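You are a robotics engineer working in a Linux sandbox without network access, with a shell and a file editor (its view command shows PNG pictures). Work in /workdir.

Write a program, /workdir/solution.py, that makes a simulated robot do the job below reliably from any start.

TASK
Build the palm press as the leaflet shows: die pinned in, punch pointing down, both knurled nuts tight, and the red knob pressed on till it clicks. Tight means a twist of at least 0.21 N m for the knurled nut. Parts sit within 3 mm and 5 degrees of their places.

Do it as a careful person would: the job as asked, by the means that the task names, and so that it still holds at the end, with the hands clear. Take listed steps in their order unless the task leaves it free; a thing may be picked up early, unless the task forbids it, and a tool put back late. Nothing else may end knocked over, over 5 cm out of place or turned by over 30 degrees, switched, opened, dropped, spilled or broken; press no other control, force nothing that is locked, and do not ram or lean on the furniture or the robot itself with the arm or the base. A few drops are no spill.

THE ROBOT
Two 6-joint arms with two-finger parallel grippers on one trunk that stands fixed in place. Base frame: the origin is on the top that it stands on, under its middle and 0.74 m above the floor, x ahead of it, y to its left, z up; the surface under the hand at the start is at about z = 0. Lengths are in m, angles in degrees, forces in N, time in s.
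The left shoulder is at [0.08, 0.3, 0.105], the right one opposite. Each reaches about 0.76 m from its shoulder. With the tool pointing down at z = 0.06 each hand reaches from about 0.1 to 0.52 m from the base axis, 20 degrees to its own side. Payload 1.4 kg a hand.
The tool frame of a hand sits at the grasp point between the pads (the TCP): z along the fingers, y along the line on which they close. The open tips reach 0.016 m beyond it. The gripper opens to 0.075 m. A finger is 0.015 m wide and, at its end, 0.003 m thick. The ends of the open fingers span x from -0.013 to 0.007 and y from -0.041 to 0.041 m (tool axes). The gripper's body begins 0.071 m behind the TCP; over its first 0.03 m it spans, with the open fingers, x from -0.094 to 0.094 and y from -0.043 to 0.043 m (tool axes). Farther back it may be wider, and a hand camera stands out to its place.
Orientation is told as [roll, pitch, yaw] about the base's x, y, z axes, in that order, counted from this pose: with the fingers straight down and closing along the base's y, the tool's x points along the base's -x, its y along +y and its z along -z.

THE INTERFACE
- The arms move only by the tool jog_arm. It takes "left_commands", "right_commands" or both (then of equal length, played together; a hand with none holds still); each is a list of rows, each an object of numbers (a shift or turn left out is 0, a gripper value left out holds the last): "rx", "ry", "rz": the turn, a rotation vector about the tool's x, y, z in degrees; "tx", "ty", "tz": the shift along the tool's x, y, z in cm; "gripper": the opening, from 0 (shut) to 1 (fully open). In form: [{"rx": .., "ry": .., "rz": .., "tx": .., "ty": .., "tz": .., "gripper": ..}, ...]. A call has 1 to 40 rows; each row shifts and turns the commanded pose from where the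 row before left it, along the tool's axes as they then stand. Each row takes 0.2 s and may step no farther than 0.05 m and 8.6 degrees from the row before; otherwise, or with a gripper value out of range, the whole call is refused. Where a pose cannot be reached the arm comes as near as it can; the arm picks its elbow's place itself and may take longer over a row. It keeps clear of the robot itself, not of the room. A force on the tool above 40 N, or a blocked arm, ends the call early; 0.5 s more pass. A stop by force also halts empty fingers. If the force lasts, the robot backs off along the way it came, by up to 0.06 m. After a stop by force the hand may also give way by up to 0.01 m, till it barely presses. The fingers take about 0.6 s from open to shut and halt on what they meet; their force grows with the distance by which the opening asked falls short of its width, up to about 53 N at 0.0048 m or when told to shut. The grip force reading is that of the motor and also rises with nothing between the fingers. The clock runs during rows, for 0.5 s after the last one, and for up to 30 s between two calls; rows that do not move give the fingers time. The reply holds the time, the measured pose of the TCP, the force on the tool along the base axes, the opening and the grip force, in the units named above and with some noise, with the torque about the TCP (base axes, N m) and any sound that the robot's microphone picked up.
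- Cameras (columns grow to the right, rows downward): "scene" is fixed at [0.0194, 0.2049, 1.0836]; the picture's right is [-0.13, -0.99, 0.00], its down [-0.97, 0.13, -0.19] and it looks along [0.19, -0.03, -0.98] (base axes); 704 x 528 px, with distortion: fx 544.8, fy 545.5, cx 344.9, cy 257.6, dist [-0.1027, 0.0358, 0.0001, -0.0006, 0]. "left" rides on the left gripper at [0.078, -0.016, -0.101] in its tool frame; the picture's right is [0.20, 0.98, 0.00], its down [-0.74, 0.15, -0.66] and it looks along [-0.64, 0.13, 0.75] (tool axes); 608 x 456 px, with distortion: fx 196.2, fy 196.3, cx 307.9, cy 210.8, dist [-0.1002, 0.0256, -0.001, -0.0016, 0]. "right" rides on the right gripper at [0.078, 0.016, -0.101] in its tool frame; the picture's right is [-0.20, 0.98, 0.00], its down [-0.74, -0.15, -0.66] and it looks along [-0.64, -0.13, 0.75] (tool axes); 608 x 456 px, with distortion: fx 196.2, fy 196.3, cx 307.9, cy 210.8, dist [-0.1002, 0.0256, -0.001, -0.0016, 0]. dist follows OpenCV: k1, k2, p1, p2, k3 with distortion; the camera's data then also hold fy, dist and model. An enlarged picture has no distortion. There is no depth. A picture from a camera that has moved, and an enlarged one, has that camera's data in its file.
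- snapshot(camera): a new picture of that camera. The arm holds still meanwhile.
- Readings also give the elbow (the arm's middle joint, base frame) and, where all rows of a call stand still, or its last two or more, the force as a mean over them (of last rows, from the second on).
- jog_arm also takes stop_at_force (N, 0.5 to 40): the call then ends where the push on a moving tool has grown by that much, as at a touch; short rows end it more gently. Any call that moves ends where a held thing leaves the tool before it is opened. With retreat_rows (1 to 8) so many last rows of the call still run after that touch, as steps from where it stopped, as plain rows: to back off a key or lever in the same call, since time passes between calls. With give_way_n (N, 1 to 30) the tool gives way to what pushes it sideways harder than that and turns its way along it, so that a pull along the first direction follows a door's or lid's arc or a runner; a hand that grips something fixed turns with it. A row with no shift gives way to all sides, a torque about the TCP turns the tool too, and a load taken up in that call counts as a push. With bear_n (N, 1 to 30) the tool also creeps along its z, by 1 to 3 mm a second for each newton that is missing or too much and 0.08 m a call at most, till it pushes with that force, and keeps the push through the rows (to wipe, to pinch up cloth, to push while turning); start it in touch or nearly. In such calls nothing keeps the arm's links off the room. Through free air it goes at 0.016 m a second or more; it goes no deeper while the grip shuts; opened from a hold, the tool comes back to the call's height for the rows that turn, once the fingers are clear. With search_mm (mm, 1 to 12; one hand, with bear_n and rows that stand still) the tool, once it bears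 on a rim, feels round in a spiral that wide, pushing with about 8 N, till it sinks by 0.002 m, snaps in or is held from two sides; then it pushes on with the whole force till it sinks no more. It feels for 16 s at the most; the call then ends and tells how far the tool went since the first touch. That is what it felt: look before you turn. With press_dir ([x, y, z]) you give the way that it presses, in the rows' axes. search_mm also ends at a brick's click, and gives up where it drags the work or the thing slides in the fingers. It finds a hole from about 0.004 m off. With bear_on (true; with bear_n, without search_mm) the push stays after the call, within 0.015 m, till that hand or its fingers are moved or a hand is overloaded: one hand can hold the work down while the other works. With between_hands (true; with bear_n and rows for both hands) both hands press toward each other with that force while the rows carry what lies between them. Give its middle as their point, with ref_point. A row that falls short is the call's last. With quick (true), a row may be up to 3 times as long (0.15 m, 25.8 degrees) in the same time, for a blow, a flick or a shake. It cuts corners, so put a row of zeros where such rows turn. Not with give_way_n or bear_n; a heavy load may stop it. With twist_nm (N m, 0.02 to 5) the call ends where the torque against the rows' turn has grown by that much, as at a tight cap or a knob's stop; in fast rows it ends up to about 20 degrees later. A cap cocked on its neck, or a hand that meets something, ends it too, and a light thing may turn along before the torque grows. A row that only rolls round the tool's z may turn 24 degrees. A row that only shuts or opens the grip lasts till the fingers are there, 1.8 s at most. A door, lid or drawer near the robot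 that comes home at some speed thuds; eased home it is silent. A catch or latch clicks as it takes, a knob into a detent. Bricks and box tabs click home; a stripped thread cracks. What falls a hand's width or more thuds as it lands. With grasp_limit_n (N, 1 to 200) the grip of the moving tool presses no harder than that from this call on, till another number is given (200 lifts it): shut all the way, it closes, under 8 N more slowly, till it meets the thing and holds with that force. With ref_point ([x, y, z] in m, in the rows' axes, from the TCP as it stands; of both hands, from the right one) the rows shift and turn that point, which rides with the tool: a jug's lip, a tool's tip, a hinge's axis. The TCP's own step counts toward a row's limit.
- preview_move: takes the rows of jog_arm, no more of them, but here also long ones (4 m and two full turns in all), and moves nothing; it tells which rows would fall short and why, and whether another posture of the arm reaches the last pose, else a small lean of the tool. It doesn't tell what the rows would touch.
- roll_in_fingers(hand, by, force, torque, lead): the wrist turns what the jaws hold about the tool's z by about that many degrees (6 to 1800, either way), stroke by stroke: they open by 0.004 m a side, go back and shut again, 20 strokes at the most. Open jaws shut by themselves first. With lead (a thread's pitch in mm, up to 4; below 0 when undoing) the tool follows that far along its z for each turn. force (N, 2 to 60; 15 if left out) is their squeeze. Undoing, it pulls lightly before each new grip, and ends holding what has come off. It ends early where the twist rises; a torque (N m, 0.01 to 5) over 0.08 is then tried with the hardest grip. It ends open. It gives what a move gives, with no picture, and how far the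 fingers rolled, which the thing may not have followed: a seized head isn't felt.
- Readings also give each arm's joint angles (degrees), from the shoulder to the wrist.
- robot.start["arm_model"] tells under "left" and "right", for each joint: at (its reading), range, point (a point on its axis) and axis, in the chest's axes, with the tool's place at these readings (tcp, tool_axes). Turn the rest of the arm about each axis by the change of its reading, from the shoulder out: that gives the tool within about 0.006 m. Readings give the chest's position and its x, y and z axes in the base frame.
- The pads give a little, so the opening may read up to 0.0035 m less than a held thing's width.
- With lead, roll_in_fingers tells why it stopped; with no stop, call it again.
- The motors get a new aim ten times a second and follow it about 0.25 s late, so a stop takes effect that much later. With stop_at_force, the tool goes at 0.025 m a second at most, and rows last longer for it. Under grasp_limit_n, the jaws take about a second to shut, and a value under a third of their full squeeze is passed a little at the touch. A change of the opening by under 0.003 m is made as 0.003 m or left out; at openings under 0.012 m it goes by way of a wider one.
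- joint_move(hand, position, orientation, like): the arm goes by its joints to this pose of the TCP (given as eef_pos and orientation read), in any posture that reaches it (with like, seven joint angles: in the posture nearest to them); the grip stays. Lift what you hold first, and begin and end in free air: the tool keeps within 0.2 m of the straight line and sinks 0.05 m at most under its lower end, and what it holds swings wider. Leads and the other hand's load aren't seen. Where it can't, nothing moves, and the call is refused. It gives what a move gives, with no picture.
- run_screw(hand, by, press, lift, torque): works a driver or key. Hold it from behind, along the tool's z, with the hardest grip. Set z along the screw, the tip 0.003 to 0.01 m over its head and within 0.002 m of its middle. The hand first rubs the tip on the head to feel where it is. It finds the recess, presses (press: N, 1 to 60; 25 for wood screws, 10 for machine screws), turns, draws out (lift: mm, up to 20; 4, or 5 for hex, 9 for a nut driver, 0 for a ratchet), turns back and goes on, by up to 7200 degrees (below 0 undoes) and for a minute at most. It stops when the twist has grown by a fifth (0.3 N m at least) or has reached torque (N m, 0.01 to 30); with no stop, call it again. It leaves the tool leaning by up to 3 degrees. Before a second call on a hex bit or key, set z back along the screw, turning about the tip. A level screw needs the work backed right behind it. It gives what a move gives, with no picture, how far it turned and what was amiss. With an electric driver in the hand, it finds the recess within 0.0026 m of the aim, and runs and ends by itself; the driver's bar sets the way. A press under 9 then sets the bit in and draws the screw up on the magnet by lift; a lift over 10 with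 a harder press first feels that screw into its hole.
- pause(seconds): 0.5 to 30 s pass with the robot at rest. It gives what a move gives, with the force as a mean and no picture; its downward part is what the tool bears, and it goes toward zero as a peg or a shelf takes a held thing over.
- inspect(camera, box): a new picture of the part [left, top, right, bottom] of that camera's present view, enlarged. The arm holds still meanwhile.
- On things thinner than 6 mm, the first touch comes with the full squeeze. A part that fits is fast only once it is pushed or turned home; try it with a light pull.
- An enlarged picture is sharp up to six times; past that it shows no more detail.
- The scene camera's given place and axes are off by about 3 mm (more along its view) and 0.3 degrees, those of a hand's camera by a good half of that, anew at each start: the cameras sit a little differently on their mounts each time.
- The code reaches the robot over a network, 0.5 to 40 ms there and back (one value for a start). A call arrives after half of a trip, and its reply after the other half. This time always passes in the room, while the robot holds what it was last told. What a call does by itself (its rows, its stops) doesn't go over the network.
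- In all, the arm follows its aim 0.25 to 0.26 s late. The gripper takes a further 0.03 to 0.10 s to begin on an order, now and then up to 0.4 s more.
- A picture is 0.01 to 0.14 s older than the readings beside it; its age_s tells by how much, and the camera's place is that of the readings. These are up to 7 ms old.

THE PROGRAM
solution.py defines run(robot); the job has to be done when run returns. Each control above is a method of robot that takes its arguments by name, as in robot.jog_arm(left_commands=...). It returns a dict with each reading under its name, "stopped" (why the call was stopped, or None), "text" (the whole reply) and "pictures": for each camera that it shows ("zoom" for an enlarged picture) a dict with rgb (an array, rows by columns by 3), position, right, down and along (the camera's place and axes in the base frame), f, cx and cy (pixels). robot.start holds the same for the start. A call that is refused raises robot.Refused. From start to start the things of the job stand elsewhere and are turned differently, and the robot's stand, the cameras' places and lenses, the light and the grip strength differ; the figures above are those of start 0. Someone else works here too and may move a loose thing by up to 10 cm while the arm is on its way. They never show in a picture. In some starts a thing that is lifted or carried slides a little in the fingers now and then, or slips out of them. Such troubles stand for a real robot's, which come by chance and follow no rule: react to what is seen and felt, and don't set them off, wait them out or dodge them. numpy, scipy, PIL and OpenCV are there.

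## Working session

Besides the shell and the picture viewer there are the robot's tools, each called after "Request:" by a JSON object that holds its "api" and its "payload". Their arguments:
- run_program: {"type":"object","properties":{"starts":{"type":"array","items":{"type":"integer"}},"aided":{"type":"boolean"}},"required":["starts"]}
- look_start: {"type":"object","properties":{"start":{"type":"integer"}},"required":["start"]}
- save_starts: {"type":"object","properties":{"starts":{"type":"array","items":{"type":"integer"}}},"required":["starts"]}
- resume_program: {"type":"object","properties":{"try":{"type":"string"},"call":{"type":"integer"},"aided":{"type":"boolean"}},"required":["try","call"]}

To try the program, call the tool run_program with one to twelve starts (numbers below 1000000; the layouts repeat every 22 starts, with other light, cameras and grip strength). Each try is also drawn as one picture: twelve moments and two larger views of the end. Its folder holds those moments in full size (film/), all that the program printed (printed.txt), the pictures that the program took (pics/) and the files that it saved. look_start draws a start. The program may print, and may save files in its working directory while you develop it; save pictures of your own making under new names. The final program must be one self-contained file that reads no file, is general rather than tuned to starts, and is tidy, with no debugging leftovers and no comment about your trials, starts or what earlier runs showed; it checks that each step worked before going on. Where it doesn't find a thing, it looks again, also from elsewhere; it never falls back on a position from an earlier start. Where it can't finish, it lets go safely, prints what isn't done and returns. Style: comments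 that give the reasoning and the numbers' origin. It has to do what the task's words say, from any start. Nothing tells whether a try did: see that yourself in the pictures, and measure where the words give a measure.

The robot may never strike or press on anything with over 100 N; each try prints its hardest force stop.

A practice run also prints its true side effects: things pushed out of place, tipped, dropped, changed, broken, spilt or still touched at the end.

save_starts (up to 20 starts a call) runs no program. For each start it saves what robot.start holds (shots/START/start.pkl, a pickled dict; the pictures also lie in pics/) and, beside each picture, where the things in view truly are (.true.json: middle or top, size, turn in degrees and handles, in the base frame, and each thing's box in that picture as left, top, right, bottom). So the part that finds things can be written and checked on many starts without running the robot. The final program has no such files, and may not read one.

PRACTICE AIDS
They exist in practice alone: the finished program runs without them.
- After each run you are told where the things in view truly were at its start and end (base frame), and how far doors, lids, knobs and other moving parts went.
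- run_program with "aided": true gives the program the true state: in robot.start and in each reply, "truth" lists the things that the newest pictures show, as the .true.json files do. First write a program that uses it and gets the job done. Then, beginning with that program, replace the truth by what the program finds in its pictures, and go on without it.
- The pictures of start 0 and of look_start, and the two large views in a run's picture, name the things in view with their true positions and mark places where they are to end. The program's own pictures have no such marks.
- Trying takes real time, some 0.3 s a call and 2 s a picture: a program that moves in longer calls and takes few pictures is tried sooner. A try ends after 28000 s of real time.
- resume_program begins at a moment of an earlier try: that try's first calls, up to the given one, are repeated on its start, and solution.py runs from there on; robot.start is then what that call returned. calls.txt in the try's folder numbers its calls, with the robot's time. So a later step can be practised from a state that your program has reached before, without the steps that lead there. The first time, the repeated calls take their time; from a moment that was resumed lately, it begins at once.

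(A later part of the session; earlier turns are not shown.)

```bash
cd /workdir/dev; wc -l src/*.py; cat src/25_things.py src/70_handling.py
```

```text
   114 src/10_geometry.py
   145 src/20_shapes.py
   126 src/25_things.py
   140 src/30_pictures.py
   103 src/35_colours.py
   148 src/40_arm.py
   254 src/45_hand.py
   150 src/50_table.py
   240 src/55_finding.py
    96 src/60_survey.py
   495 src/70_handling.py
   112 src/80_fastening.py
   183 src/90_job.py
  2306 total


# ---------------------------------------------------------------- the things of the job
# Sizes were measured in enlarged pictures. A part's frame lies in the middle of its underside,
# as it sits in the finished press; the press's x points away from the robot.

class Kind:
    """A sort of thing.

    grips: (pinch point, closing axis, width, how far below that point the fingertips may go);
    rests: the other ways in which it can lie, as turns from upright (the slanted ones follow from
    the two edges that then touch the table); alike: the turns that leave it looking and working
    the same; weight: in N, from its size and metal, where it is enough to bend the arm.
    """

    def __init__(self, name, solids, count=1, grips=(), rests=(), alike=(), round_=False, weight=0.0):
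        self.name, self.solids, self.count, self.round, self.weight = name, solids, count, round_, weight
        self.grips = [(np.array(point) * MM, np.eye(3)[axis], width * MM, below * MM)
                      for point, axis, width, below in grips]
        self.paint = next((solid.paint for solid in solids if solid.paint), None)
        self.corners = np.vstack([solid.corners for solid in solids])
        self.middle = (self.corners.min(0) + self.corners.max(0)) / 2
        self.painted = np.vstack([solid.corners for solid in solids if solid.paint == self.paint])
        self.radius = np.linalg.norm(self.corners - self.middle, axis=1).max()
        self.rests = [self.resting(rot) for rot in (np.eye(3), *rests)]
        self.alike = [pose(rot, self.middle - rot @ self.middle) for rot in (np.eye(3), *alike)]
        self.skin = surface_points(solids, 6 * MM if grips else self.radius / 4)

    def resting(self, rot):
        """The pose on the table with this turn, its middle over the origin."""
        return pose(rot, [*-(rot @ self.middle)[:2], -(self.corners @ rot[2]).min()])


HALF_TURN, OVER, TOPPLED = rz(np.pi), ry(np.pi), ry(np.pi / 2)
POST_X, POST_Y, PIN_X, PLATE_TOP, POST_TOP, STUD_TOP = 12, 58, -26, 24, 127, 148
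POSTS = [(POST_X, POST_Y), (POST_X, -POST_Y)]


def ring(name, diameter, height, rounding, paint):
    return Kind(name, [Cylinder(diameter, (rounding, height - rounding), paint), Circle(12.9, height),
                       Circle(12.9, 0, facing=-1)], count=2, round_=True,
                grips=[((0, 0, height / 2 + 1), 1, diameter, min(height / 2 - 2, 14)),
                       ((0, 0, height / 2), 2, height, 9)], rests=[TOPPLED], alike=[OVER])


BASE = Kind("press base", [
    Box((-54.9, 54.9), (-84.9, 84.9), (2.6, PLATE_TOP), "green"), Circle(8.6, PLATE_TOP, (PIN_X, 0)),
    Box((30.6, 36.7), (-28.7, 28.7), (PLATE_TOP, 29.3)),
    *(Box((-5.6, 30.6), side, (PLATE_TOP, 29.3)) for side in ((22.8, 28.7), (-28.7, -22.8))),
    *(solid for at in POSTS for solid in (
        Cylinder(11.9, (PLATE_TOP, POST_TOP), at=at), Cylinder(7.85, (POST_TOP, 147.3), at=at),
        Circle(5.9, STUD_TOP, at)))])
BASE.rests = [np.eye(4)]
DIE = Kind("die", [
    Box((-18, 18), (-22, 22), (0, 19.7), "warm"), Box((-50, -18), (-12, 12), (0, 5.6), "warm"),
    Circle(9.2, 5.6, (-38, 0)), Circle(9.2, 0, (-38, 0), -1),
    Box((-4.2, 4.2), (-12.7, 12.7), (19.69, 19.7))],
    grips=[((-2, 0, 14.5), 1, 44, 7), ((-2, 0, 9), 1, 44, 7), ((-2, 0, 9.85), 2, 19.7, 7)],
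    rests=[OVER, TOPPLED, rx(np.pi / 2), rx(-np.pi / 2)], weight=2.5)
PIN = Kind("die pin", [Cylinder(16, (17, 33.75), "red", bevels=(0, 1.25)),
                       Cylinder(8, (1.3, 17), bevels=(1.3, 0))], round_=True,
           grips=[((0, 0, 27), 1, 16, 7.5)], rests=[OVER, TOPPLED, ry(77 * DEG)])
COLLAR = ring("collar", 21.8, 20, 0.25, "warm")
SPRING = ring("spring", 20.5, 40, 1.1, "warm")
SPACER = ring("spacer", 22, 28, 0.4, "pale")
RAM = Kind("ram plate", [
    Box((-16, 16), (-75, 75), (16, 30), "pale"), Box((-4, 4), (-12.5, 12.5), (0, 16)),
    Cylinder(19, (30, 38), "pale"), Circle(11.8, 38),
    *(Circle(13.2, z, (0, y), facing) for y in (POST_Y, -POST_Y) for z, facing in ((30, 1), (16, -1)))],
    grips=[((0, 0, 23), 0, 32, 10), ((0, 0, 19), 2, 38, 10)], alike=[HALF_TURN],
    rests=[TOPPLED, rx(14.4 * DEG)], weight=1.7)
CROSSHEAD = Kind("crosshead", [
    Box((-14.9, 14.9), (-74.9, 74.9), (0, 12), "green"),
    *(Circle(bore, z, (0, y), facing) for y, bore in ((POST_Y, 9.1), (0, 11), (-POST_Y, 9.1))
      for z, facing in ((12, 1), (0, -1)))],
    grips=[((0, 0, 8), 0, 30, 5.5)], rests=[TOPPLED], alike=[HALF_TURN, OVER, OVER @ HALF_TURN], weight=3.5)
NUT = Kind("knurled nut", [
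    Cylinder(29.6, (6.7, 17), "pale", bevels=(0, 1)), Circle(15.7, 18, paint="warm"), Circle(8.6, 17.4),
    Cylinder(15.7, (0, 6.7), "warm"), Circle(8.6, 0.6, facing=-1)], count=2, round_=True,
    grips=[((0, 0, 12), 1, 29, 8.5)], rests=[OVER, TOPPLED, ry(44 * DEG)])
ROD = Kind("push rod", [Cylinder(9.85, (1, 73), bevels=(1, 0)), Cylinder(7.85, (73, 84), "warm", bevels=(0, 1))],
           round_=True, grips=[((0, 0, 60), 1, 10, 12)], rests=[TOPPLED])
KNOB = Kind("knob", [Cylinder(42, (15, 24), "red"), Cylinder(22, (0.2, 15), "red"),
                     Cylinder(30, (24, 27.5), "red", edges=False), Cylinder(14, (24, 30), "red", edges=False)],
            round_=True, grips=[((0, 0, 19.5), 1, 42, 10)], rests=[OVER, TOPPLED, ry(56 * DEG)])
BLOCK = Kind("pin block", [Box((-50, 50), (-25, 25), (0, 22), "warm")], alike=[HALF_TURN])
REST = Kind("wooden rest", [Box((-30, 30), (-24, 24), (0, 6), "warm"),
                            *(Box(x, (-24, 24), (0, 24), "warm") for x in ((-42, -30), (30, 42)))],
            alike=[HALF_TURN])
# The leaflet stands like a desk calendar; it is known by its green "from above" panel.
LEAFLET = Kind("leaflet", [Box((0, 3), (-210, 210), (0, 297)), Box((-0.5, 0), (-174, -67), (13, 82), "green")])
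LEAFLET.rests = [LEAFLET.resting(ry(27 * DEG))]
SPOOL = Kind("spool", [Cylinder(92, (86, 90), "warm"), Cylinder(92, (0, 86), edges=False)], round_=True)
ROLL = Kind("roll", [Cylinder(124, (0, 25), "warm")], round_=True)
PARTS = [DIE, PIN, COLLAR, SPRING, RAM, SPACER, CROSSHEAD, NUT, ROD, KNOB]
LOOSE = [*PARTS, BLOCK, REST, SPOOL, ROLL]


class Thing:
    """One thing and where it is taken to be; `built` once it sits in the press."""

    def __init__(self, kind, T, score=2.0):
        self.kind, self.T, self.score, self.built = kind, T, score, False
        self.agreement = 0.0    # how well its edges fitted when it was last seen in the fingers

    @property
    def middle(self):
        return apply(self.T, self.kind.middle)

    @property
    def corners(self):
        return apply(self.T, self.kind.corners)

    @property
    def skin(self):
        return apply(self.T, self.kind.skin)

    def overlaps(self, other):
        """Whether they take the same room; the rod has a fifth of its length in its block."""
        return (norm(self.middle - other.middle) < self.kind.radius + other.kind.radius
                and max(np.mean(a.distance(b.skin) < 2 * MM) for a, b in ((self, other), (other, self))) > 0.3)

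    def distance(self, points):
        local = apply(inv(self.T), points)
        return np.min([solid.distance(local) for solid in self.kind.solids
                       if not isinstance(solid, Circle)], axis=0)


# ---------------------------------------------------------------- choosing a grip

SPARE_GAP = 14 * MM     # the fingers open this much wider than the part to go round it
SQUEEZE = 8 * MM        # this much narrower to hold it; the full force comes from 4.8 mm on
LET_GO = 5 * MM         # and this much to let go of it in the press
LIFT = 45 * MM          # a part goes straight up so far: over its neighbours, the rod out of its block
# The table lets the hand lean about 40 degrees to its back and 50 to the camera's side.
ANY_TILT = (-44, -37, -30, -20, -10, 0, 10, 20, 30, 40, 47, 54)


class Grip:
    """The tool's pose in a part's frame, and the width that the fingers close on."""

    def __init__(self, T, width, tilt=0.0, key=None):
        self.T, self.width, self.tilt, self.key = T, width, tilt, key


def closing_axes(kind, T, axis):
    """The directions, level or nearly, in which the fingers can close along this axis of a part at T."""
    if kind.round and not axis[2]:
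        if abs(T[2, 2]) > 0.98:
            return [T[:3, :3] @ rz(angle * DEG) @ axis for angle in range(0, 360, 15)]
        across = np.cross(T[:3, 2], UP)
        return [across / norm(across), -across / norm(across)]
    return [T[:3, :3] @ axis * sense for sense in (1, -1) if abs(T[2, :3] @ axis) < 0.35]


def grips_on(kind, T, tilts, floor):
    """Ways to take a part that lies at T: pads level, fingers down or leaning along the pads."""
    floor = max(floor, apply(T, kind.corners)[:, 2].min())
    for number, (point, axis, width, below) in enumerate(kind.grips):
        pinch = apply(T, point)
        for (way, closing), tilt in itertools.product(enumerate(closing_axes(kind, T, axis)), np.array(tilts) * DEG):
            rot = hand(pinch, np.arctan2(-closing[0], closing[1]), tilt)[:3, :3]
            rot = turn(np.cross(rot[:, 1], closing)) @ rot
            # The lowest corner of the 14 mm wide tips stays 2.5 mm over the table. Where that
            # leaves too little of the pads on a low part, the pinch moves toward that corner.
            drop = min(below, pinch[2] - floor - 2.5 * MM) - 7 * MM * abs(np.sin(tilt))
            depth = max(TIP_DEPTH - drop / np.cos(tilt), 0)
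            aside = min(max(depth - 14 * MM, 0) / max(np.tan(abs(tilt)), 0.1), 5 * MM) * np.sign(tilt)
            grip = inv(T) @ pose(rot, pinch - rot @ [aside, 0, min(depth, 14 * MM)])
            # Grips that differ only by a turn of a round part serve alike at the other end.
            key = (number, *np.round(grip[2] * [20, 20, 20, 500]), round(norm(grip[:2, 3]) * 500),
                   0 if kind.round else way)
            yield Grip(grip, width, tilt, key)


class Seat:
    """A part's place in the press: its pose T there, and how it gets there.

    entries: heights over T at which it meets something that it has to slip over or into, the
    first one first; marks: the points of the part that meet it; slides: it may be let go on the
    way down, once the post comes near the palm.
    """

    def __init__(self, table, kind, x, y, z, entries, marks=((0, 0, 0),), slides=False, hover=12):
        self.kind, self.T = kind, table.base.T @ shift(x * MM, y * MM, z * MM)
        self.entries, self.marks, self.slides = np.array(entries) * MM, np.array(marks) * MM, slides
        self.hover = self.entries[0] + hover * MM

    def poses(self):
        turns = [spin(angle * DEG) for angle in range(0, 360, 15)] if self.kind.round else [np.eye(4)]
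        return [self.T @ turned @ alike for turned in turns for alike in self.kind.alike]


def comfort(q):
    """0 to 1: room to the joints' ends, and distance from the wrist's singular sideways posture."""
    room = np.minimum(joint_room(q), 75 * DEG - np.abs(np.nan_to_num(q[..., 4]) - np.pi / 2)).min(-1)
    return np.where(room > 1.5 * DEG, np.minimum(room / (8 * DEG), 1), 0)


def joints_above(arm, tools, heights):
    """Joint angles for each tool pose raised by each of the heights."""
    raised_tools = np.repeat(np.array(tools)[:, None], len(heights), axis=1)
    raised_tools[..., 2, 3] += heights
    return arm.error.joints(raised_tools).reshape(len(tools), len(heights), 6)


def pick_merit(table, arm, thing, T, grip, q):
    """0 to 1 for a pick with joint angles q (from the grip up); 0 where the hand has no room."""
    gap = min(grip.width + SPARE_GAP, FULL_GAP)
    room = table.clearance(arm, q, gap, table.standing(thing), floor=False).min()
    skin = apply(grip.T, hand_skin(arm.side, gap))
    itself = Thing(thing.kind, np.eye(4)).distance(skin).min()
    room = min(room, apply(T @ grip.T, BODY_SKIN[arm.side])[:, 2].min())
    clear = min(room, itself) > 2 * MM and apply(T, skin)[:, 2].min() > 1.5 * MM
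    return min(room / (15 * MM), 1) if clear else 0


def plan_seating(table, arm, seat, grip, thing, planned=()):
    """The best of the seat's equal poses for this grip: (merit, pose, height to let go at)."""
    poses = [T for T in [*planned, *seat.poses()] if (T @ grip.T)[2, 2] < 0.1]
    if not poses:
        return 0, None, None
    heights = np.linspace(0, seat.hover, int(seat.hover / (6 * MM)) + 2)
    q = joints_above(arm, [T @ grip.T for T in poses], heights[[0, -1]])
    if seat.kind is NUT:
        # There has to be room for a quarter turn clockwise.
        q = np.hstack([q, joints_above(arm, [T @ spin(-90 * DEG) @ grip.T for T in poses], [0])])
    # The nearer arm is the stiffer and the more exact one.
    merits = (comfort(q) * (1 - 0.3 * np.abs(np.nan_to_num(q[:, 0, 5])) / np.pi)
              * (1.25 - norm(seat.T[:2, 3] - ARM_BASE[arm.side][:2])))
    best = 0, None, None
    for k in np.argsort(-merits)[:8]:
        if merits[k] <= best[0]:
            break
        path = joints_above(arm, [poses[k] @ grip.T], heights)[0]
        room = table.clearance(arm, np.nan_to_num(path), grip.width + LET_GO, table.standing(thing))
        lowest = 0
        if seat.slides:
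            lowest = 1 + max(np.flatnonzero(room < 5 * MM), default=-1)
            if lowest >= len(heights) or heights[lowest] > 60 * MM:
                continue
        least = room[lowest:].min()
        merit = merits[k] * np.interp(least, (-1 * MM, 0, 5 * MM), (0, 0.5, 1)) * (1 - 3 * heights[lowest])
        if merit > best[0]:
            best = merit, poses[k], heights[lowest]
    return best


def reachable_grips(table, thing, T, tilts):
    """(merit, arm, grip, joint path) for each grip on the part at T that an arm reaches; best first."""
    options, grips = [], list(grips_on(thing.kind, T, tilts, table.floor(apply(T, thing.kind.middle))))
    for arm in table.arms if grips else ():
        paths = joints_above(arm, [T @ grip.T for grip in grips], np.linspace(0, LIFT, 4))
        for grip, path, ease in zip(grips, paths, comfort(paths)):
            if ease > 0:
                # Grips near 15 degrees give the camera its best view of the part in the fingers.
                liking = (1 - 0.25 * abs(grip.tilt - 15 * DEG)) * (1 - 0.1 * abs(path[0, 5]) / np.pi)
                liking *= 0.1 ** sum(np.abs(path[0] - q).max() < 20 * DEG for q in arm.shunned)
                options.append((ease * liking, arm, grip, path))
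    return sorted(options, key=lambda option: -option[0])


class Plan:
    """Which arm takes a part by which grip, the pose it goes to, and how far over it it is let go."""

    def __init__(self, merit=0.0, arm=None, grip=None, goal=None, release=0.0):
        self.merit, self.arm, self.grip, self.goal, self.release = merit, arm, grip, goal, release
< truncated lines 283-351 >
...ble, thing, seat, seatings):
    """A place and pose on the table from which the part can be seated, or else stands more upright."""
    kind, best, tried = thing.kind, Plan(), {}
    places, now = placings(free_spots(table, thing)), tipped(kind, thing.T)
    options = []
    for merit, arm, grip, path in reachable_grips(table, thing, thing.T, ANY_TILT)[:120]:
        merit *= pick_merit(table, arm, thing, thing.T, grip, path)
        for ease, rest, goal in ways_to_set_down(arm, kind, thing.T, grip) if merit and places else ():
            if tipped(kind, rest) < now + 15 * DEG:
                options.append((merit * ease, arm, grip, rest, goal))
    for merit, arm, grip, rest, goal in sorted(options, key=lambda option: -option[0]):
        # Without a way on to the seat, a move is still worth something if it rights the part,
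        # and a little if it only gives the fingers more room.
        anyway = 0.1 if tipped(kind, rest) < now - 35 * DEG else 0.002
        q = joints_above(arm, [place @ goal @ grip.T for place in places], np.linspace(0, LIFT, 4))
        merits, looked = merit * comfort(q) * np.linspace(1, 0.9, len(q)), 0
        for k in np.argsort(-merits):
            if merits[k] * (1 if len(tried) < 40 else anyway) <= best.merit or looked >= 6:
                break
            value = merits[k] * pick_merit(table, arm, thing, places[k] @ goal, grip, q[k])
            if value > best.merit:
                name, looked = tuple(np.round((places[k] @ rest)[:3].ravel(), 2)), looked + 1
                if name not in tried and len(tried) < 40:
                    tried[name] = plan_direct(table, thing, places[k] @ rest, seat, seatings).merit
                value *= max(min(tried.get(name, 0) / 0.5, 1), anyway)
                if value > best.merit:
                    best = Plan(value, arm, grip, places[k] @ goal)
                if value > 0.7 * merit:
                    return best
    return best


# ---------------------------------------------------------------- picking up

class NotThere(Trouble):
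    """A thing is not where it was taken to be."""

    def __init__(self, text, thing):
        super().__init__(text)
        self.thing = thing


def measure_lying(table, arm, thing, covariance, slide):
    """Measure a part from the hand that is about to take it; returns the new covariance."""
    kind = thing.kind
    picture = among_things(table, arm, arm.look(thing.corners, 6 + slide / MM), thing)
    merit, T = Clues(picture, thing.middle, kind.radius / 25).slide(kind, thing.T, slide)
    T, agreement, covariance = fit(kind.solids, T, [picture], covariance, (10, 7, 5, 3, 3, 2), kind.middle)
    note("lying", picture, kind, T, merit=merit, ag=agreement, moved=between(thing.T, T), at=apply(T, kind.middle))
    if merit + agreement < 0.85:
        raise NotThere(f"the {kind.name} is not where it was seen", thing)
    if kind in (COLLAR, SPRING) and slide > 10 * MM and abs(T[2, 2]) > 0.9:
        # From straight above the two look alike; this view shows their heights.
        twins = [Thing(twin, shift(*T[:2, 3])) for twin in (COLLAR, SPRING)]
        best = best_guess(picture, twins, 10 * MM)
        if best and best.kind is not kind:
            thing.kind, thing.T, thing.score = best.kind, best.T, best.score
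            raise Trouble(f"what seemed a {kind.name} is a {best.kind.name}")
    thing.T = T
    return covariance


def measure_held(table, arm):
    """Measure how the part sits in the fingers. It may have slid or turned along the pads."""
    thing, tool = arm.held, arm.pose
    kind, thing.T = thing.kind, tool @ arm.grip
    if kind is SPRING:
        # From this near its coils would be taken for its rims. The pads centre it, and its
        # bore leaves 2.5 mm of play on the stud for what it may slide.
        arm.grip = shift(y=-apply(arm.grip, kind.middle)[1]) @ arm.grip
        return
    picture = arm.look(thing.corners, 12)
    picture.hiders += [(other.kind.solids, other.T) for other in table.things if other.built]
    reaches = (14, 10, 7, 5, 3, 3, 2)
    T, agreement, _ = fit(kind.solids, thing.T, [picture], spread(1.5, 1.0, 1.5, 1.5), reaches, kind.middle)
    note("held", picture, kind, T, ag=agreement, moved=between(thing.T, T), grip=apply(inv(tool) @ T, kind.middle))
    keep_held(picture, arm, T)
    expected = thing.agreement or 0.6
    if agreement < 0.85 * expected or norm(between(thing.T, T)[:3]) > 1.5 * MM:
        axes = np.kron(np.eye(2), tool[:3, :3])
        along_pads = axes @ np.diag(np.r_[np.array([3, 0.7, 3]) * MM, np.array([1, 5, 1]) * DEG] ** 2) @ axes.T
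        pinch, to_beat = apply(inv(thing.T), tool[:3, 3]), agreement + 0.08
        for tip, down in itertools.product((0, 7, -7, 15, -15, 24, -24), (0, 3, 6, 10)):
            if abs(tip) > 10 and agreement > 0.8 * expected:
                break
            start = tool @ pose(ry(tip * DEG), -down * MM * tool[2, :3] * [1, 0, 1]) @ arm.grip
            slid, merit, _ = fit(kind.solids, start, [picture], along_pads, reaches, pinch)
            if merit > max(to_beat, agreement + 0.02):
                T, agreement = slid, merit
        note("slid", picture, kind, T, ag=agreement, moved=between(thing.T, T), grip=apply(inv(tool) @ T, kind.middle))
    if agreement < max(0.3, 0.45 * expected):
        raise Trouble(f"the {kind.name} does not sit in the fingers as it was taken")
    thing.T, thing.agreement, arm.grip = T, agreement, inv(tool) @ T


def pick(table, arm, thing, grip):
    table.park(table.other(arm))
    gap = min(grip.width + SPARE_GAP, FULL_GAP)
    table.travel(arm, arm.error.joints(raised(thing.T @ grip.T, LIFT))[0], gap)
    covariance = measure_lying(table, arm, thing, doubt_of(thing.T, 5, 4) + spread(0, 1.7, 0.5, 0), 15 * MM)
    arm.line(raised(thing.T @ grip.T, 20 * MM))
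    measure_lying(table, arm, thing, covariance + spread(1, 0.5, 0.3, 0.3), 3 * MM)
    arm.line(raised(thing.T @ grip.T, 2 * MM), 6 * MM)
    arm.settle(thing.T @ grip.T, 0.8 * MM)
    before = arm.pose
    arm.width = grip.width
    arm.set_gap(grip.width + 3 * MM)
    arm.set_gap(grip.width - SQUEEZE, 3 * MM)
    note("shut", gap=arm.opening, force=arm.reply[arm.side + "_grip_force"], aim=between(thing.T @ grip.T, before),
         pulled=between(before, arm.pose))
    if not arm.holding:
        raise NotThere(f"the fingers closed to {arm.opening / MM:.0f} mm on the {thing.kind.name}", thing)
    arm.held, arm.grip, thing.agreement, thing.score = thing, inv(arm.pose) @ thing.T, 0.0, 2.0
    measure_held(table, arm)
    arm.line(raised(arm.pose, LIFT), 6 * MM)
    if not arm.holding:
        raise Trouble(f"the {thing.kind.name} stayed behind")


def lower(arm, goal, height, step):
    """Go down the line over `goal` to this height; False if the part is held up on the way."""
    for _ in range(30):
        now = arm.height_over(goal)
        if now < height + 1.5 * MM:
            return True
        aim = max(height, now - step)
        arm.line(raised(goal, aim) @ inv(arm.grip), 3 * MM, free=False)
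        note("lower", aim=aim, off=between(raised(goal, aim), arm.pose @ arm.grip), force=arm.reply[arm.side + "_contact_force"], push=arm.push)
        astray = norm(between(goal, arm.pose @ arm.grip)[:2])
        if astray > 6 * MM:
            raise Trouble(f"the {arm.held.kind.name} is pushed {astray / MM:.0f} mm aside")
        if arm.height_over(goal) - aim > 0.7 * (now - aim) and arm.push > 6 * MM:
            break
    return False


def let_go(table, arm, T):
    """Stop pushing, open the fingers a little and go up; the part is left at T."""
    arm.send(arm.joints(arm.pose) + arm.bias)
    arm.set_gap(arm.opening + LET_GO + 2 * MM, 4 * MM)
    arm.held.T, arm.held = T, None
    table.withdraw(arm)


def set_down(table, arm, goal):
    """Put the held part on the table at about this pose.

    Unless it stands upright there, it may still roll or tip; then it is forgotten, and the place
    where to look for it is returned.
    """
    thing = arm.held
    table.travel(arm, arm.error.joints(raised(goal, LIFT) @ inv(arm.grip))[0])
    above = raised(goal, 10 * MM) @ inv(arm.grip)
    arm.line(above, 6 * MM)
    arm.settle(above, 1.5 * MM)
    # The table's height is known to a few millimetres here, so feel for it.
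    lower(arm, goal, -10 * MM, 3 * MM)
    let_go(table, arm, raised(arm.pose @ arm.grip, -arm.height_over(goal)))
    if tipped(thing.kind, goal) < 3 * DEG and abs(thing.corners[:, 2].min()) < 3 * MM:
        return None
    return table.lose(thing, thing.middle)


def put_aside(table, arm):
    """Set the held part down on a free spot, if the arm can in one of its resting poses."""
    thing, grip = arm.held, Grip(inv(arm.grip), arm.width)
    thing.T = arm.pose @ arm.grip
    goals = [goal for _, _, goal in ways_to_set_down(arm, thing.kind, thing.T, grip)]
    goals.sort(key=lambda goal: tipped(thing.kind, goal))
    for goal in [*goals, thing.kind.resting(thing.T[:3, :3])]:
        poses = [place @ goal for place in placings(free_spots(table, thing))]
        q = joints_above(arm, [T @ grip.T for T in poses], np.linspace(0, LIFT, 4))
        for k in np.argsort(-comfort(q), kind="stable")[:20]:
            if comfort(q[k]) > 0 and table.clearance(arm, q[k], arm.width, table.standing()).min() > -MM:
                return set_down(table, arm, poses[k])
    raise Trouble(f"there is no place to set the {thing.kind.name} down")


# ---------------------------------------------------------------- seating

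def stud_points(table):
    """For each stud, points on its tip and its foot."""
    return [apply(table.base.T, np.array([(x + dx, y + dy, z) for z in (POST_TOP + 8, STUD_TOP)
                                          for dx, dy in ((4, 0), (-4, 0), (0, 4), (0, -4))]) * MM)
            for x, y in POSTS]


def with_press(table, arm, picture):
    """Tell the picture about the parts that are built in or held."""
    if arm.held:
        arm.held.T = arm.pose @ arm.grip
    picture.hiders = picture.hiders + [(t.kind.solids, t.T) for t in table.things
                                       if t.built or t is arm.held]
    return picture


def sight_press(table, arm, doubt):
    """Correct the hand's pose, which may be `doubt` mm off, by pictures of the base and the studs."""
    view = with_press(table, arm, arm.view())
    studs = [points for points in stud_points(table) if view.shows(points).mean() > 0.3]
    pictures = [arm.look(table.base.corners)] + [arm.look(points, 12) for points in studs]
    camera, agreement, _ = locate_camera(
        table, [with_press(table, arm, picture) for picture in pictures], [table.base.T],
        spread(doubt, doubt, doubt / 4, doubt / 4), (16, 10, 6, 4, 3, 2))
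    # Built-in parts cover much of the base; few edges suffice if they lie just where they should.
    moved = norm(apply(arm.view().T @ inv(camera), table.base.middle) - table.base.middle)
    if agreement < (0.25 if moved < 2 * doubt * MM else 0.4):
        raise NotThere("the press is not where it was seen", table.base)
    arm.fix = camera @ inv(arm.error.tool(arm.q)[0] @ arm.error.seat())


def beside(table, arm, tool):
    """A pose near `tool` from which the held part does not cover the studs."""
    def studs_in_view(T):
        view = arm.view(T)
        view.hiders = [(arm.held.kind.solids, T @ arm.grip)]
        return with_press(table, arm, view).shows(np.vstack(stud_points(table))).mean()

    options = [tool @ shift(y=y * MM) for y in (0, 25, -25, 35, -35)]
    options = [T for T in options if joint_room(arm.joints(T))[0] > DEG and table.clearance(
        arm, arm.joints(T), arm.width, table.standing(), arm.load)[0] > 6 * MM] or [tool]
    return max(options, key=lambda T: studs_in_view(T) - 8 * norm(T[:3, 3] - tool[:3, 3]))


def hover(table, arm, seat, goal):
    """Carry the part over its seat, steered by pictures of it and of the press."""
    waiting = beside(table, arm, raised(goal, seat.hover) @ inv(arm.grip))
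    table.travel(arm, arm.error.joints(waiting)[0])
    arm.settle(waiting, 2.5 * MM)
    measure_held(table, arm)
    sight_press(table, arm, 2)
    above = raised(goal, seat.hover) @ inv(arm.grip)
    arm.line(above, 6 * MM)
    arm.settle(above, 1 * MM if seat.hover > seat.entries[0] + 20 * MM else 2.5 * MM)


def line_up(table, arm, seat, goal, entry):
    """Look again, and bring the part's marks to 2.5 mm over what they have to enter."""
    measure_held(table, arm)
    sight_press(table, arm, 0.6)
    above = raised(goal, entry + 2.5 * MM) @ inv(arm.grip)
    arm.line(above, 4 * MM)
    arm.settle(above, 0.5 * MM, apply(arm.grip, seat.marks))
    note("start", off=between(above, arm.pose))


def insert(table, arm, seat, goal, release):
    """Lower the part over or into each thing that it meets, down to `release` over its seat."""
    for entry in seat.entries[seat.entries >= release]:
        if not lower(arm, goal, entry + 4 * MM, 15 * MM):
            raise Trouble(f"the {seat.kind.name} is held up {arm.height_over(goal) / MM:.0f} mm over its place")
        for attempt in range(4):
            if attempt or entry == seat.entries[0] or not seat.slides:
                line_up(table, arm, seat, goal, entry)
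            if lower(arm, goal, max(release, entry - 6 * MM), 4 * MM) or arm.height_over(goal) < entry - 4 * MM:
                break
            arm.feel_for_hole()
            note("felt", off=between(goal, arm.pose @ arm.grip), text=arm.reply["stopped"])
            if arm.height_over(goal) < entry - 4 * MM:
                break
            arm.line(raised(goal, entry + 4 * MM) @ inv(arm.grip), 4 * MM, free=False)
        else:
            raise Trouble(f"the {seat.kind.name} does not go in")
    if not lower(arm, goal, release, 15 * MM) and arm.height_over(goal) > release + 5 * MM:
        raise Trouble(f"the {seat.kind.name} is held up {arm.height_over(goal) / MM:.0f} mm over its place")
    note("down", by=arm.height_over(goal))


def seen_at(table, arm, thing, T):
    """Look for a part at about pose T in the press. Returns its pose as measured, or None."""
    def shown(tool):
        view = among_things(table, arm, arm.view(tool), thing)
        return view.shows(apply(T, thing.kind.skin)).mean()

    others = sorted(views_of_base(table, arm), key=lambda q: -shown(arm.error.tool(q)[0]))[:2]
    for q in [None] * int(shown(arm.pose) > 0.4) + others:
        if q is not None:
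            table.travel(arm, q, FULL_GAP)
        sight_press(table, arm, 2)
        picture = among_things(table, arm, arm.look(apply(T, thing.kind.corners), 10), thing)
        seen, agreement, _ = fit(thing.kind.solids, T, [picture], spread(0.7, 2.5, 1.5, 1.5),
                                 (14, 10, 7, 5, 3, 3, 2), thing.kind.middle)
        note("after", picture, thing.kind, seen, ag=agreement, off=between(T, seen), shown=shown(arm.pose))
        if agreement > 0.35:
            return seen
    return None
```

```bash
cd /workdir/dev; sed -n 150,232p src/70_handling.py; cat src/90_job.py
```

```text
def plan_direct(table, thing, T, seat, seatings):
    """The best way from pose T on the table straight to the seat; `seatings` saves work between calls."""
    best = Plan()
    tilts = ANY_TILT if tipped(thing.kind, T) > 30 * DEG else range(-10, 41, 10)
    for merit, arm, grip, path in reachable_grips(table, thing, T, tilts):
        if merit <= best.merit:
            break
        if (arm, grip.key) not in seatings:
            seatings[arm, grip.key] = grip, plan_seating(table, arm, seat, grip, thing)
        like, (seating, goal, release) = seatings[arm, grip.key]
        if merit * seating > best.merit:
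            merit *= seating * pick_merit(table, arm, thing, T, grip, path)
            if merit > best.merit:
                best = Plan(merit, arm, grip, goal @ spin(yaw_of(like.T @ inv(grip.T)) * thing.kind.round), release)
    return best


def free_spots(table, thing):
    """Places on the table with room for the part and a hand, well apart, the roomiest first."""
    spots = np.mgrid[0.14:0.43:0.02, -0.5:0.51:0.02, 0.01:0.02].reshape(3, -1).T
    room = nearest(spots[:, None], table.standing(thing) + FIXTURES, 0.2) - thing.kind.radius
    merit = np.minimum(room, 0.06) - 0.3 * np.abs(from_arms(spots) - 0.28) - 0.03 * np.abs(spots[:, 1])
    chosen = []
    for k in np.argsort(-merit):
        if room[k] > 10 * MM and all(norm(spots[k] - other) > 0.06 for other in chosen):
            chosen.append(spots[k])
    return chosen[:12]


def ways_to_set_down(arm, kind, T, grip):
    """Poses over the origin that a turn about the closing axis brings the part into.

    Yields (merit, the rest, the pose to let go at). Where the hand would meet the table first, the
    part is let go a little short of its rest or a few millimetres over it, and settles by itself.
    """
    closing, skin = grip.T[:3, 1], apply(grip.T, hand_skin(arm.side, grip.width + LET_GO))
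    ups = [(rest @ alike)[2, :3] for rest, alike in itertools.product(kind.rests, kind.alike)]
    if kind.round and abs(closing[2]) < 0.5:
        ups = [np.cross(closing, UP) * side * norm(up[:2]) + up[2] * UP for up in ups for side in (1, -1)]
    elif kind.round:
        ups = [T[2, :3]]
    for k, up in enumerate(ups):
        if abs(up @ closing) > 0.1 or any(up @ earlier > 0.99 for earlier in ups[:k]):
            continue
        rot, options = tipping(T[:3, :3] @ up).T @ T[:3, :3], []
        for short in (0, 8, -8, 16, -16):
            goal = kind.resting(rot @ turn(closing * short * DEG))
            drop = max(3 * MM - apply(goal, skin)[:, 2].min(), 0)
            options.append((1 - abs(short) / 40 - drop / (20 * MM), kind.resting(rot), raised(goal, drop)))
        merit, rest, goal = max(options, key=lambda option: option[0])
        # The pin and the rod stand on a few millimetres, so they are not stood up from lying.
        stood_up = kind in (PIN, ROD) and up[2] > 0.9 and T[2, 2] < 0.9
        if merit > 0.2 and (goal @ grip.T)[2, 2] < -0.5 and not stood_up:
            yield merit, rest, goal


def placings(spots):
    return [shift(*spot[:2]) @ spin(yaw * DEG) for spot in spots for yaw in range(0, 360, 30)]


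def plan_relay(table, thing, seat, seatings):
    """A place and pose on the table from which the part can be seated, or else stands more upright."""
    kind, best, tried = thing.kind, Plan(), {}
    places, now = placings(free_spots(table, thing)), tipped(kind, thing.T)
    options = []
    for merit, arm, grip, path in reachable_grips(table, thing, thing.T, ANY_TILT)[:120]:
        merit *= pick_merit(table, arm, thing, thing.T, grip, path)
        for ease, rest, goal in ways_to_set_down(arm, kind, thing.T, grip) if merit and places else ():
            if tipped(kind, rest) < now + 15 * DEG:
                options.append((merit * ease, arm, grip, rest, goal))
    for merit, arm, grip, rest, goal in sorted(options, key=lambda option: -option[0]):
        # Without a way on to the seat, a move is still worth something if it rights the part,
        # and a little if it only gives the fingers more room.
        anyway = 0.1 if tipped(kind, rest) < now - 35 * DEG else 0.002
        q = joints_above(arm, [place @ goal @ grip.T for place in places], np.linspace(0, LIFT, 4))
        merits, looked = merit * comfort(q) * np.linspace(1, 0.9, len(q)), 0
        for k in np.argsort(-merits):
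            if merits[k] * (1 if len(tried) < 40 else anyway) <= best.merit or looked >= 6:
                break
            value = merits[k] * pick_merit(table, arm, thing, places[k] @ goal, grip, q[k])
            if value > best.merit:
                name, looked = tuple(np.round((places[k] @ rest)[:3].ravel(), 2)), looked + 1
                if name not in tried and len(tried) < 40:


# ---------------------------------------------------------------- the job

def seats_of(table):
    """The leaflet's steps in their order, with heights from the sizes of the parts below each."""
    def on_posts(kind, z, entries, **options):
        return [Seat(table, kind, x, y, z, entries, **options) for x, y in POSTS]

    def holes(z):
        return [(0, POST_Y, z), (0, -POST_Y, z)]

    # A ring meets first the stud's tip and then the post's shoulder, 21 mm lower.
    return [Seat(table, DIE, POST_X, 0, PLATE_TOP, [5.5], [(-18, 0, 0), (18, 0, 0)], hover=85),
            Seat(table, PIN, PIN_X, 0, 12.6, [17, 11.4], hover=75),
            *on_posts(COLLAR, 24, [124, 103], slides=True),
            *on_posts(SPRING, 44, [104, 83], slides=True),
            Seat(table, RAM, POST_X, 0, 68, [64, 43], holes(16)),
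            *on_posts(SPACER, 98, [50, 29], slides=True),
            Seat(table, CROSSHEAD, POST_X, 0, 128, [20], holes(0)),
            *on_posts(NUT, 140, [8]),
            Seat(table, ROD, POST_X, 0, 98, [42, 8]),
            Seat(table, KNOB, POST_X, 0, 171, [12], hover=8)]


def loose_ones(table, kind, near):
    """The parts of a kind that lie on the table; looks for one, first near a point, if none is known."""
    for search in ([(near, 0.16)] if near is not None else []) + [((0.25, 0), 1.0)] * 2:
        if any(not thing.built for thing in table.best(kind)) and search[1] == 1.0:
            break
        look_over(table, [kind], *search)
    loose = [thing for thing in table.best(kind) if not thing.built]
    if not loose:
        raise Trouble(f"no {kind.name} is to be seen")
    return loose


def take(table, plan, thing):
    """Pick the part; a posture in which that went wrong is avoided from then on."""
    posture = plan.arm.error.joints(thing.T @ plan.grip.T)[0]
    try:
        pick(table, plan.arm, thing, plan.grip)
    except Trouble as trouble:
        if not isinstance(trouble, NotThere):
            plan.arm.shunned.append(posture)
        raise


def fetch(table, seat, near):
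    """Take a part for this seat; one that no grip brings there is first set down another way.

    Returns the arm and the planned pose in the press.
    """
    for _ in range(6):
        loose, seatings = loose_ones(table, seat.kind, near), {}
        plan, thing = max(((plan_direct(table, thing, thing.T, seat, seatings), thing) for thing in loose),
                          key=lambda pair: pair[0].merit)
        relay = Plan()
        if plan.merit < 0.12:
            relay, other = max(((plan_relay(table, thing, seat, seatings), thing) for thing in loose),
                               key=lambda pair: pair[0].merit)
        for p, t in [(plan, thing)] + ([(relay, other)] if relay.merit else []): note("=====plan" if p is plan else "=====relay", kind=seat.kind, merit=p.merit * 1000, at=t.middle, lean=round(lean_of(t.T) / DEG), how=p.arm and (p.arm.side, p.grip.key[0], round(p.grip.tilt / DEG), round(heading_of(t.T @ p.grip.T) / DEG), round(tilt_of(p.goal @ p.grip.T) / DEG), round(heading_of(p.goal @ p.grip.T) / DEG), round(lean_of(p.goal) / DEG)), release=p.release)
        if plan.merit > 0.3 * relay.merit:
            take(table, plan, thing)
            return plan.arm, plan.goal
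        if not relay.merit:
            break
        take(table, relay, other)
        near = set_down(table, relay.arm, relay.goal)
    raise NotThere(f"no grip brings the {seat.kind.name} to its place", thing)


def place(table, arm, seat, goal, release):
    """Build the held part in, let go of it and make sure by a picture that it sits."""
    thing = arm.held
    hover(table, arm, seat, goal)
    if seat.kind is NUT:
        screw_on(table, arm, seat, goal)
    elif seat.kind is KNOB:
        press_on(table, arm, seat, goal)
    else:
        insert(table, arm, seat, goal, release)
    let_go(table, arm, goal)
    confirm(table, arm, thing, goal)


def confirm(table, arm, thing, goal):
    thing.T, thing.built = goal, True
    seen = seen_at(table, arm, thing, goal)
    if seen is None or norm(apply(seen, thing.kind.middle) - thing.middle) > 3 * MM:
        thing.built = False
        raise NotThere(f"the {thing.kind.name} is not seen in its place", thing)
    if thing.kind is ROD:
        thing.T = seen


def fell_home(table, seat, near):
    """Whether a part that slipped out right over its seat has dropped into it."""
    if near is None or seat.kind in (NUT, KNOB) or norm(near[:2] - seat.T[:2, 3]) > 25 * MM:
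        return False
    thing = Thing(seat.kind, seat.T)
    table.things.append(thing)
    try:
        confirm(table, min(table.arms, key=lambda arm: norm(arm.pose[:3, 3] - near)), thing, seat.T)
    except NotThere:
        table.things.remove(thing)
        return False
    return True


def recover(table, trouble):
    """Bring the hands clear after a trouble. Returns where to look for a part that is gone, if one is."""
    near = None
    if isinstance(trouble, NotThere) and trouble.thing is not table.base:
        near = trouble.thing.middle
        table.things.remove(trouble.thing)
    for arm in table.arms:
        if arm.held and not arm.holding:
            near = table.lose(arm.held, apply(arm.pose @ arm.grip, arm.held.kind.middle))
            arm.held = None
        if table.clearance(arm, arm.q, arm.opening, table.standing(), arm.load)[0] < 15 * MM or arm.pose[2, 3] < 0.1:
            arm.go_slack()
            if not arm.held:
                arm.set_gap(max(arm.opening, arm.width + LET_GO))
            table.withdraw(arm)
    return near


def build_in(table, seat):
    """One step of the leaflet, tried again after whatever went wrong."""
    near, misses, trouble = None, 0, None
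    if seat.kind is KNOB:
        # The rod has play in its socket, so the knob goes to where its tip was seen.
        seat.T[:2, 3] = apply(table.best(ROD)[0].T, (0, 0, 85 * MM))[:2]
    for _ in range(12):
        try:
            if trouble:
                last, trouble = trouble, None
                near, misses = recover(table, last), misses + 1
                if fell_home(table, seat, near):
                    return
            arm, planned = next((arm for arm in table.arms if arm.held), None), []
            if arm is None:
                arm, goal = fetch(table, seat, near)
                planned, misses = [goal], 0
            merit, goal, release = plan_seating(table, arm, seat, Grip(inv(arm.grip), arm.width), arm.held, planned)
            note("seating", merit=merit * 1000, release=release)
            if merit and misses < 2:
                return place(table, arm, seat, goal, release)
            near = put_aside(table, arm)
        except Trouble as error:
            print(f"Trouble with the {seat.kind.name}: {error}.")
            note("TROUBLE", why=str(error))
            trouble = error
    if trouble:
        recover(table, trouble)
    raise Trouble(f"the {seat.kind.name} could not be built in")


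def clear_hands(table):
    """Set down what is held and draw both arms in, as far as that can be done."""
    for arm in table.arms:
        try:
            if arm.held:
                put_aside(table, arm)
            table.park(arm)
        except (Trouble, arm.robot.Refused) as trouble:
            print(f"The {arm.side} arm stays where it is: {trouble}.")


def run(robot):
    table, left = Table(robot), ["every part"]
    try:
        set_up(table)
        seats = seats_of(table)
        for number, seat in enumerate(seats):
            left = [later.kind.name for later in seats[number:]]
            save_state(table, number)
            build_in(table, seat)
        print("The press is built.")
    except (Trouble, robot.Refused) as trouble:
        print(f"Stopped: {trouble}. Not built in: {', '.join(left)}.")
    clear_hands(table)
```

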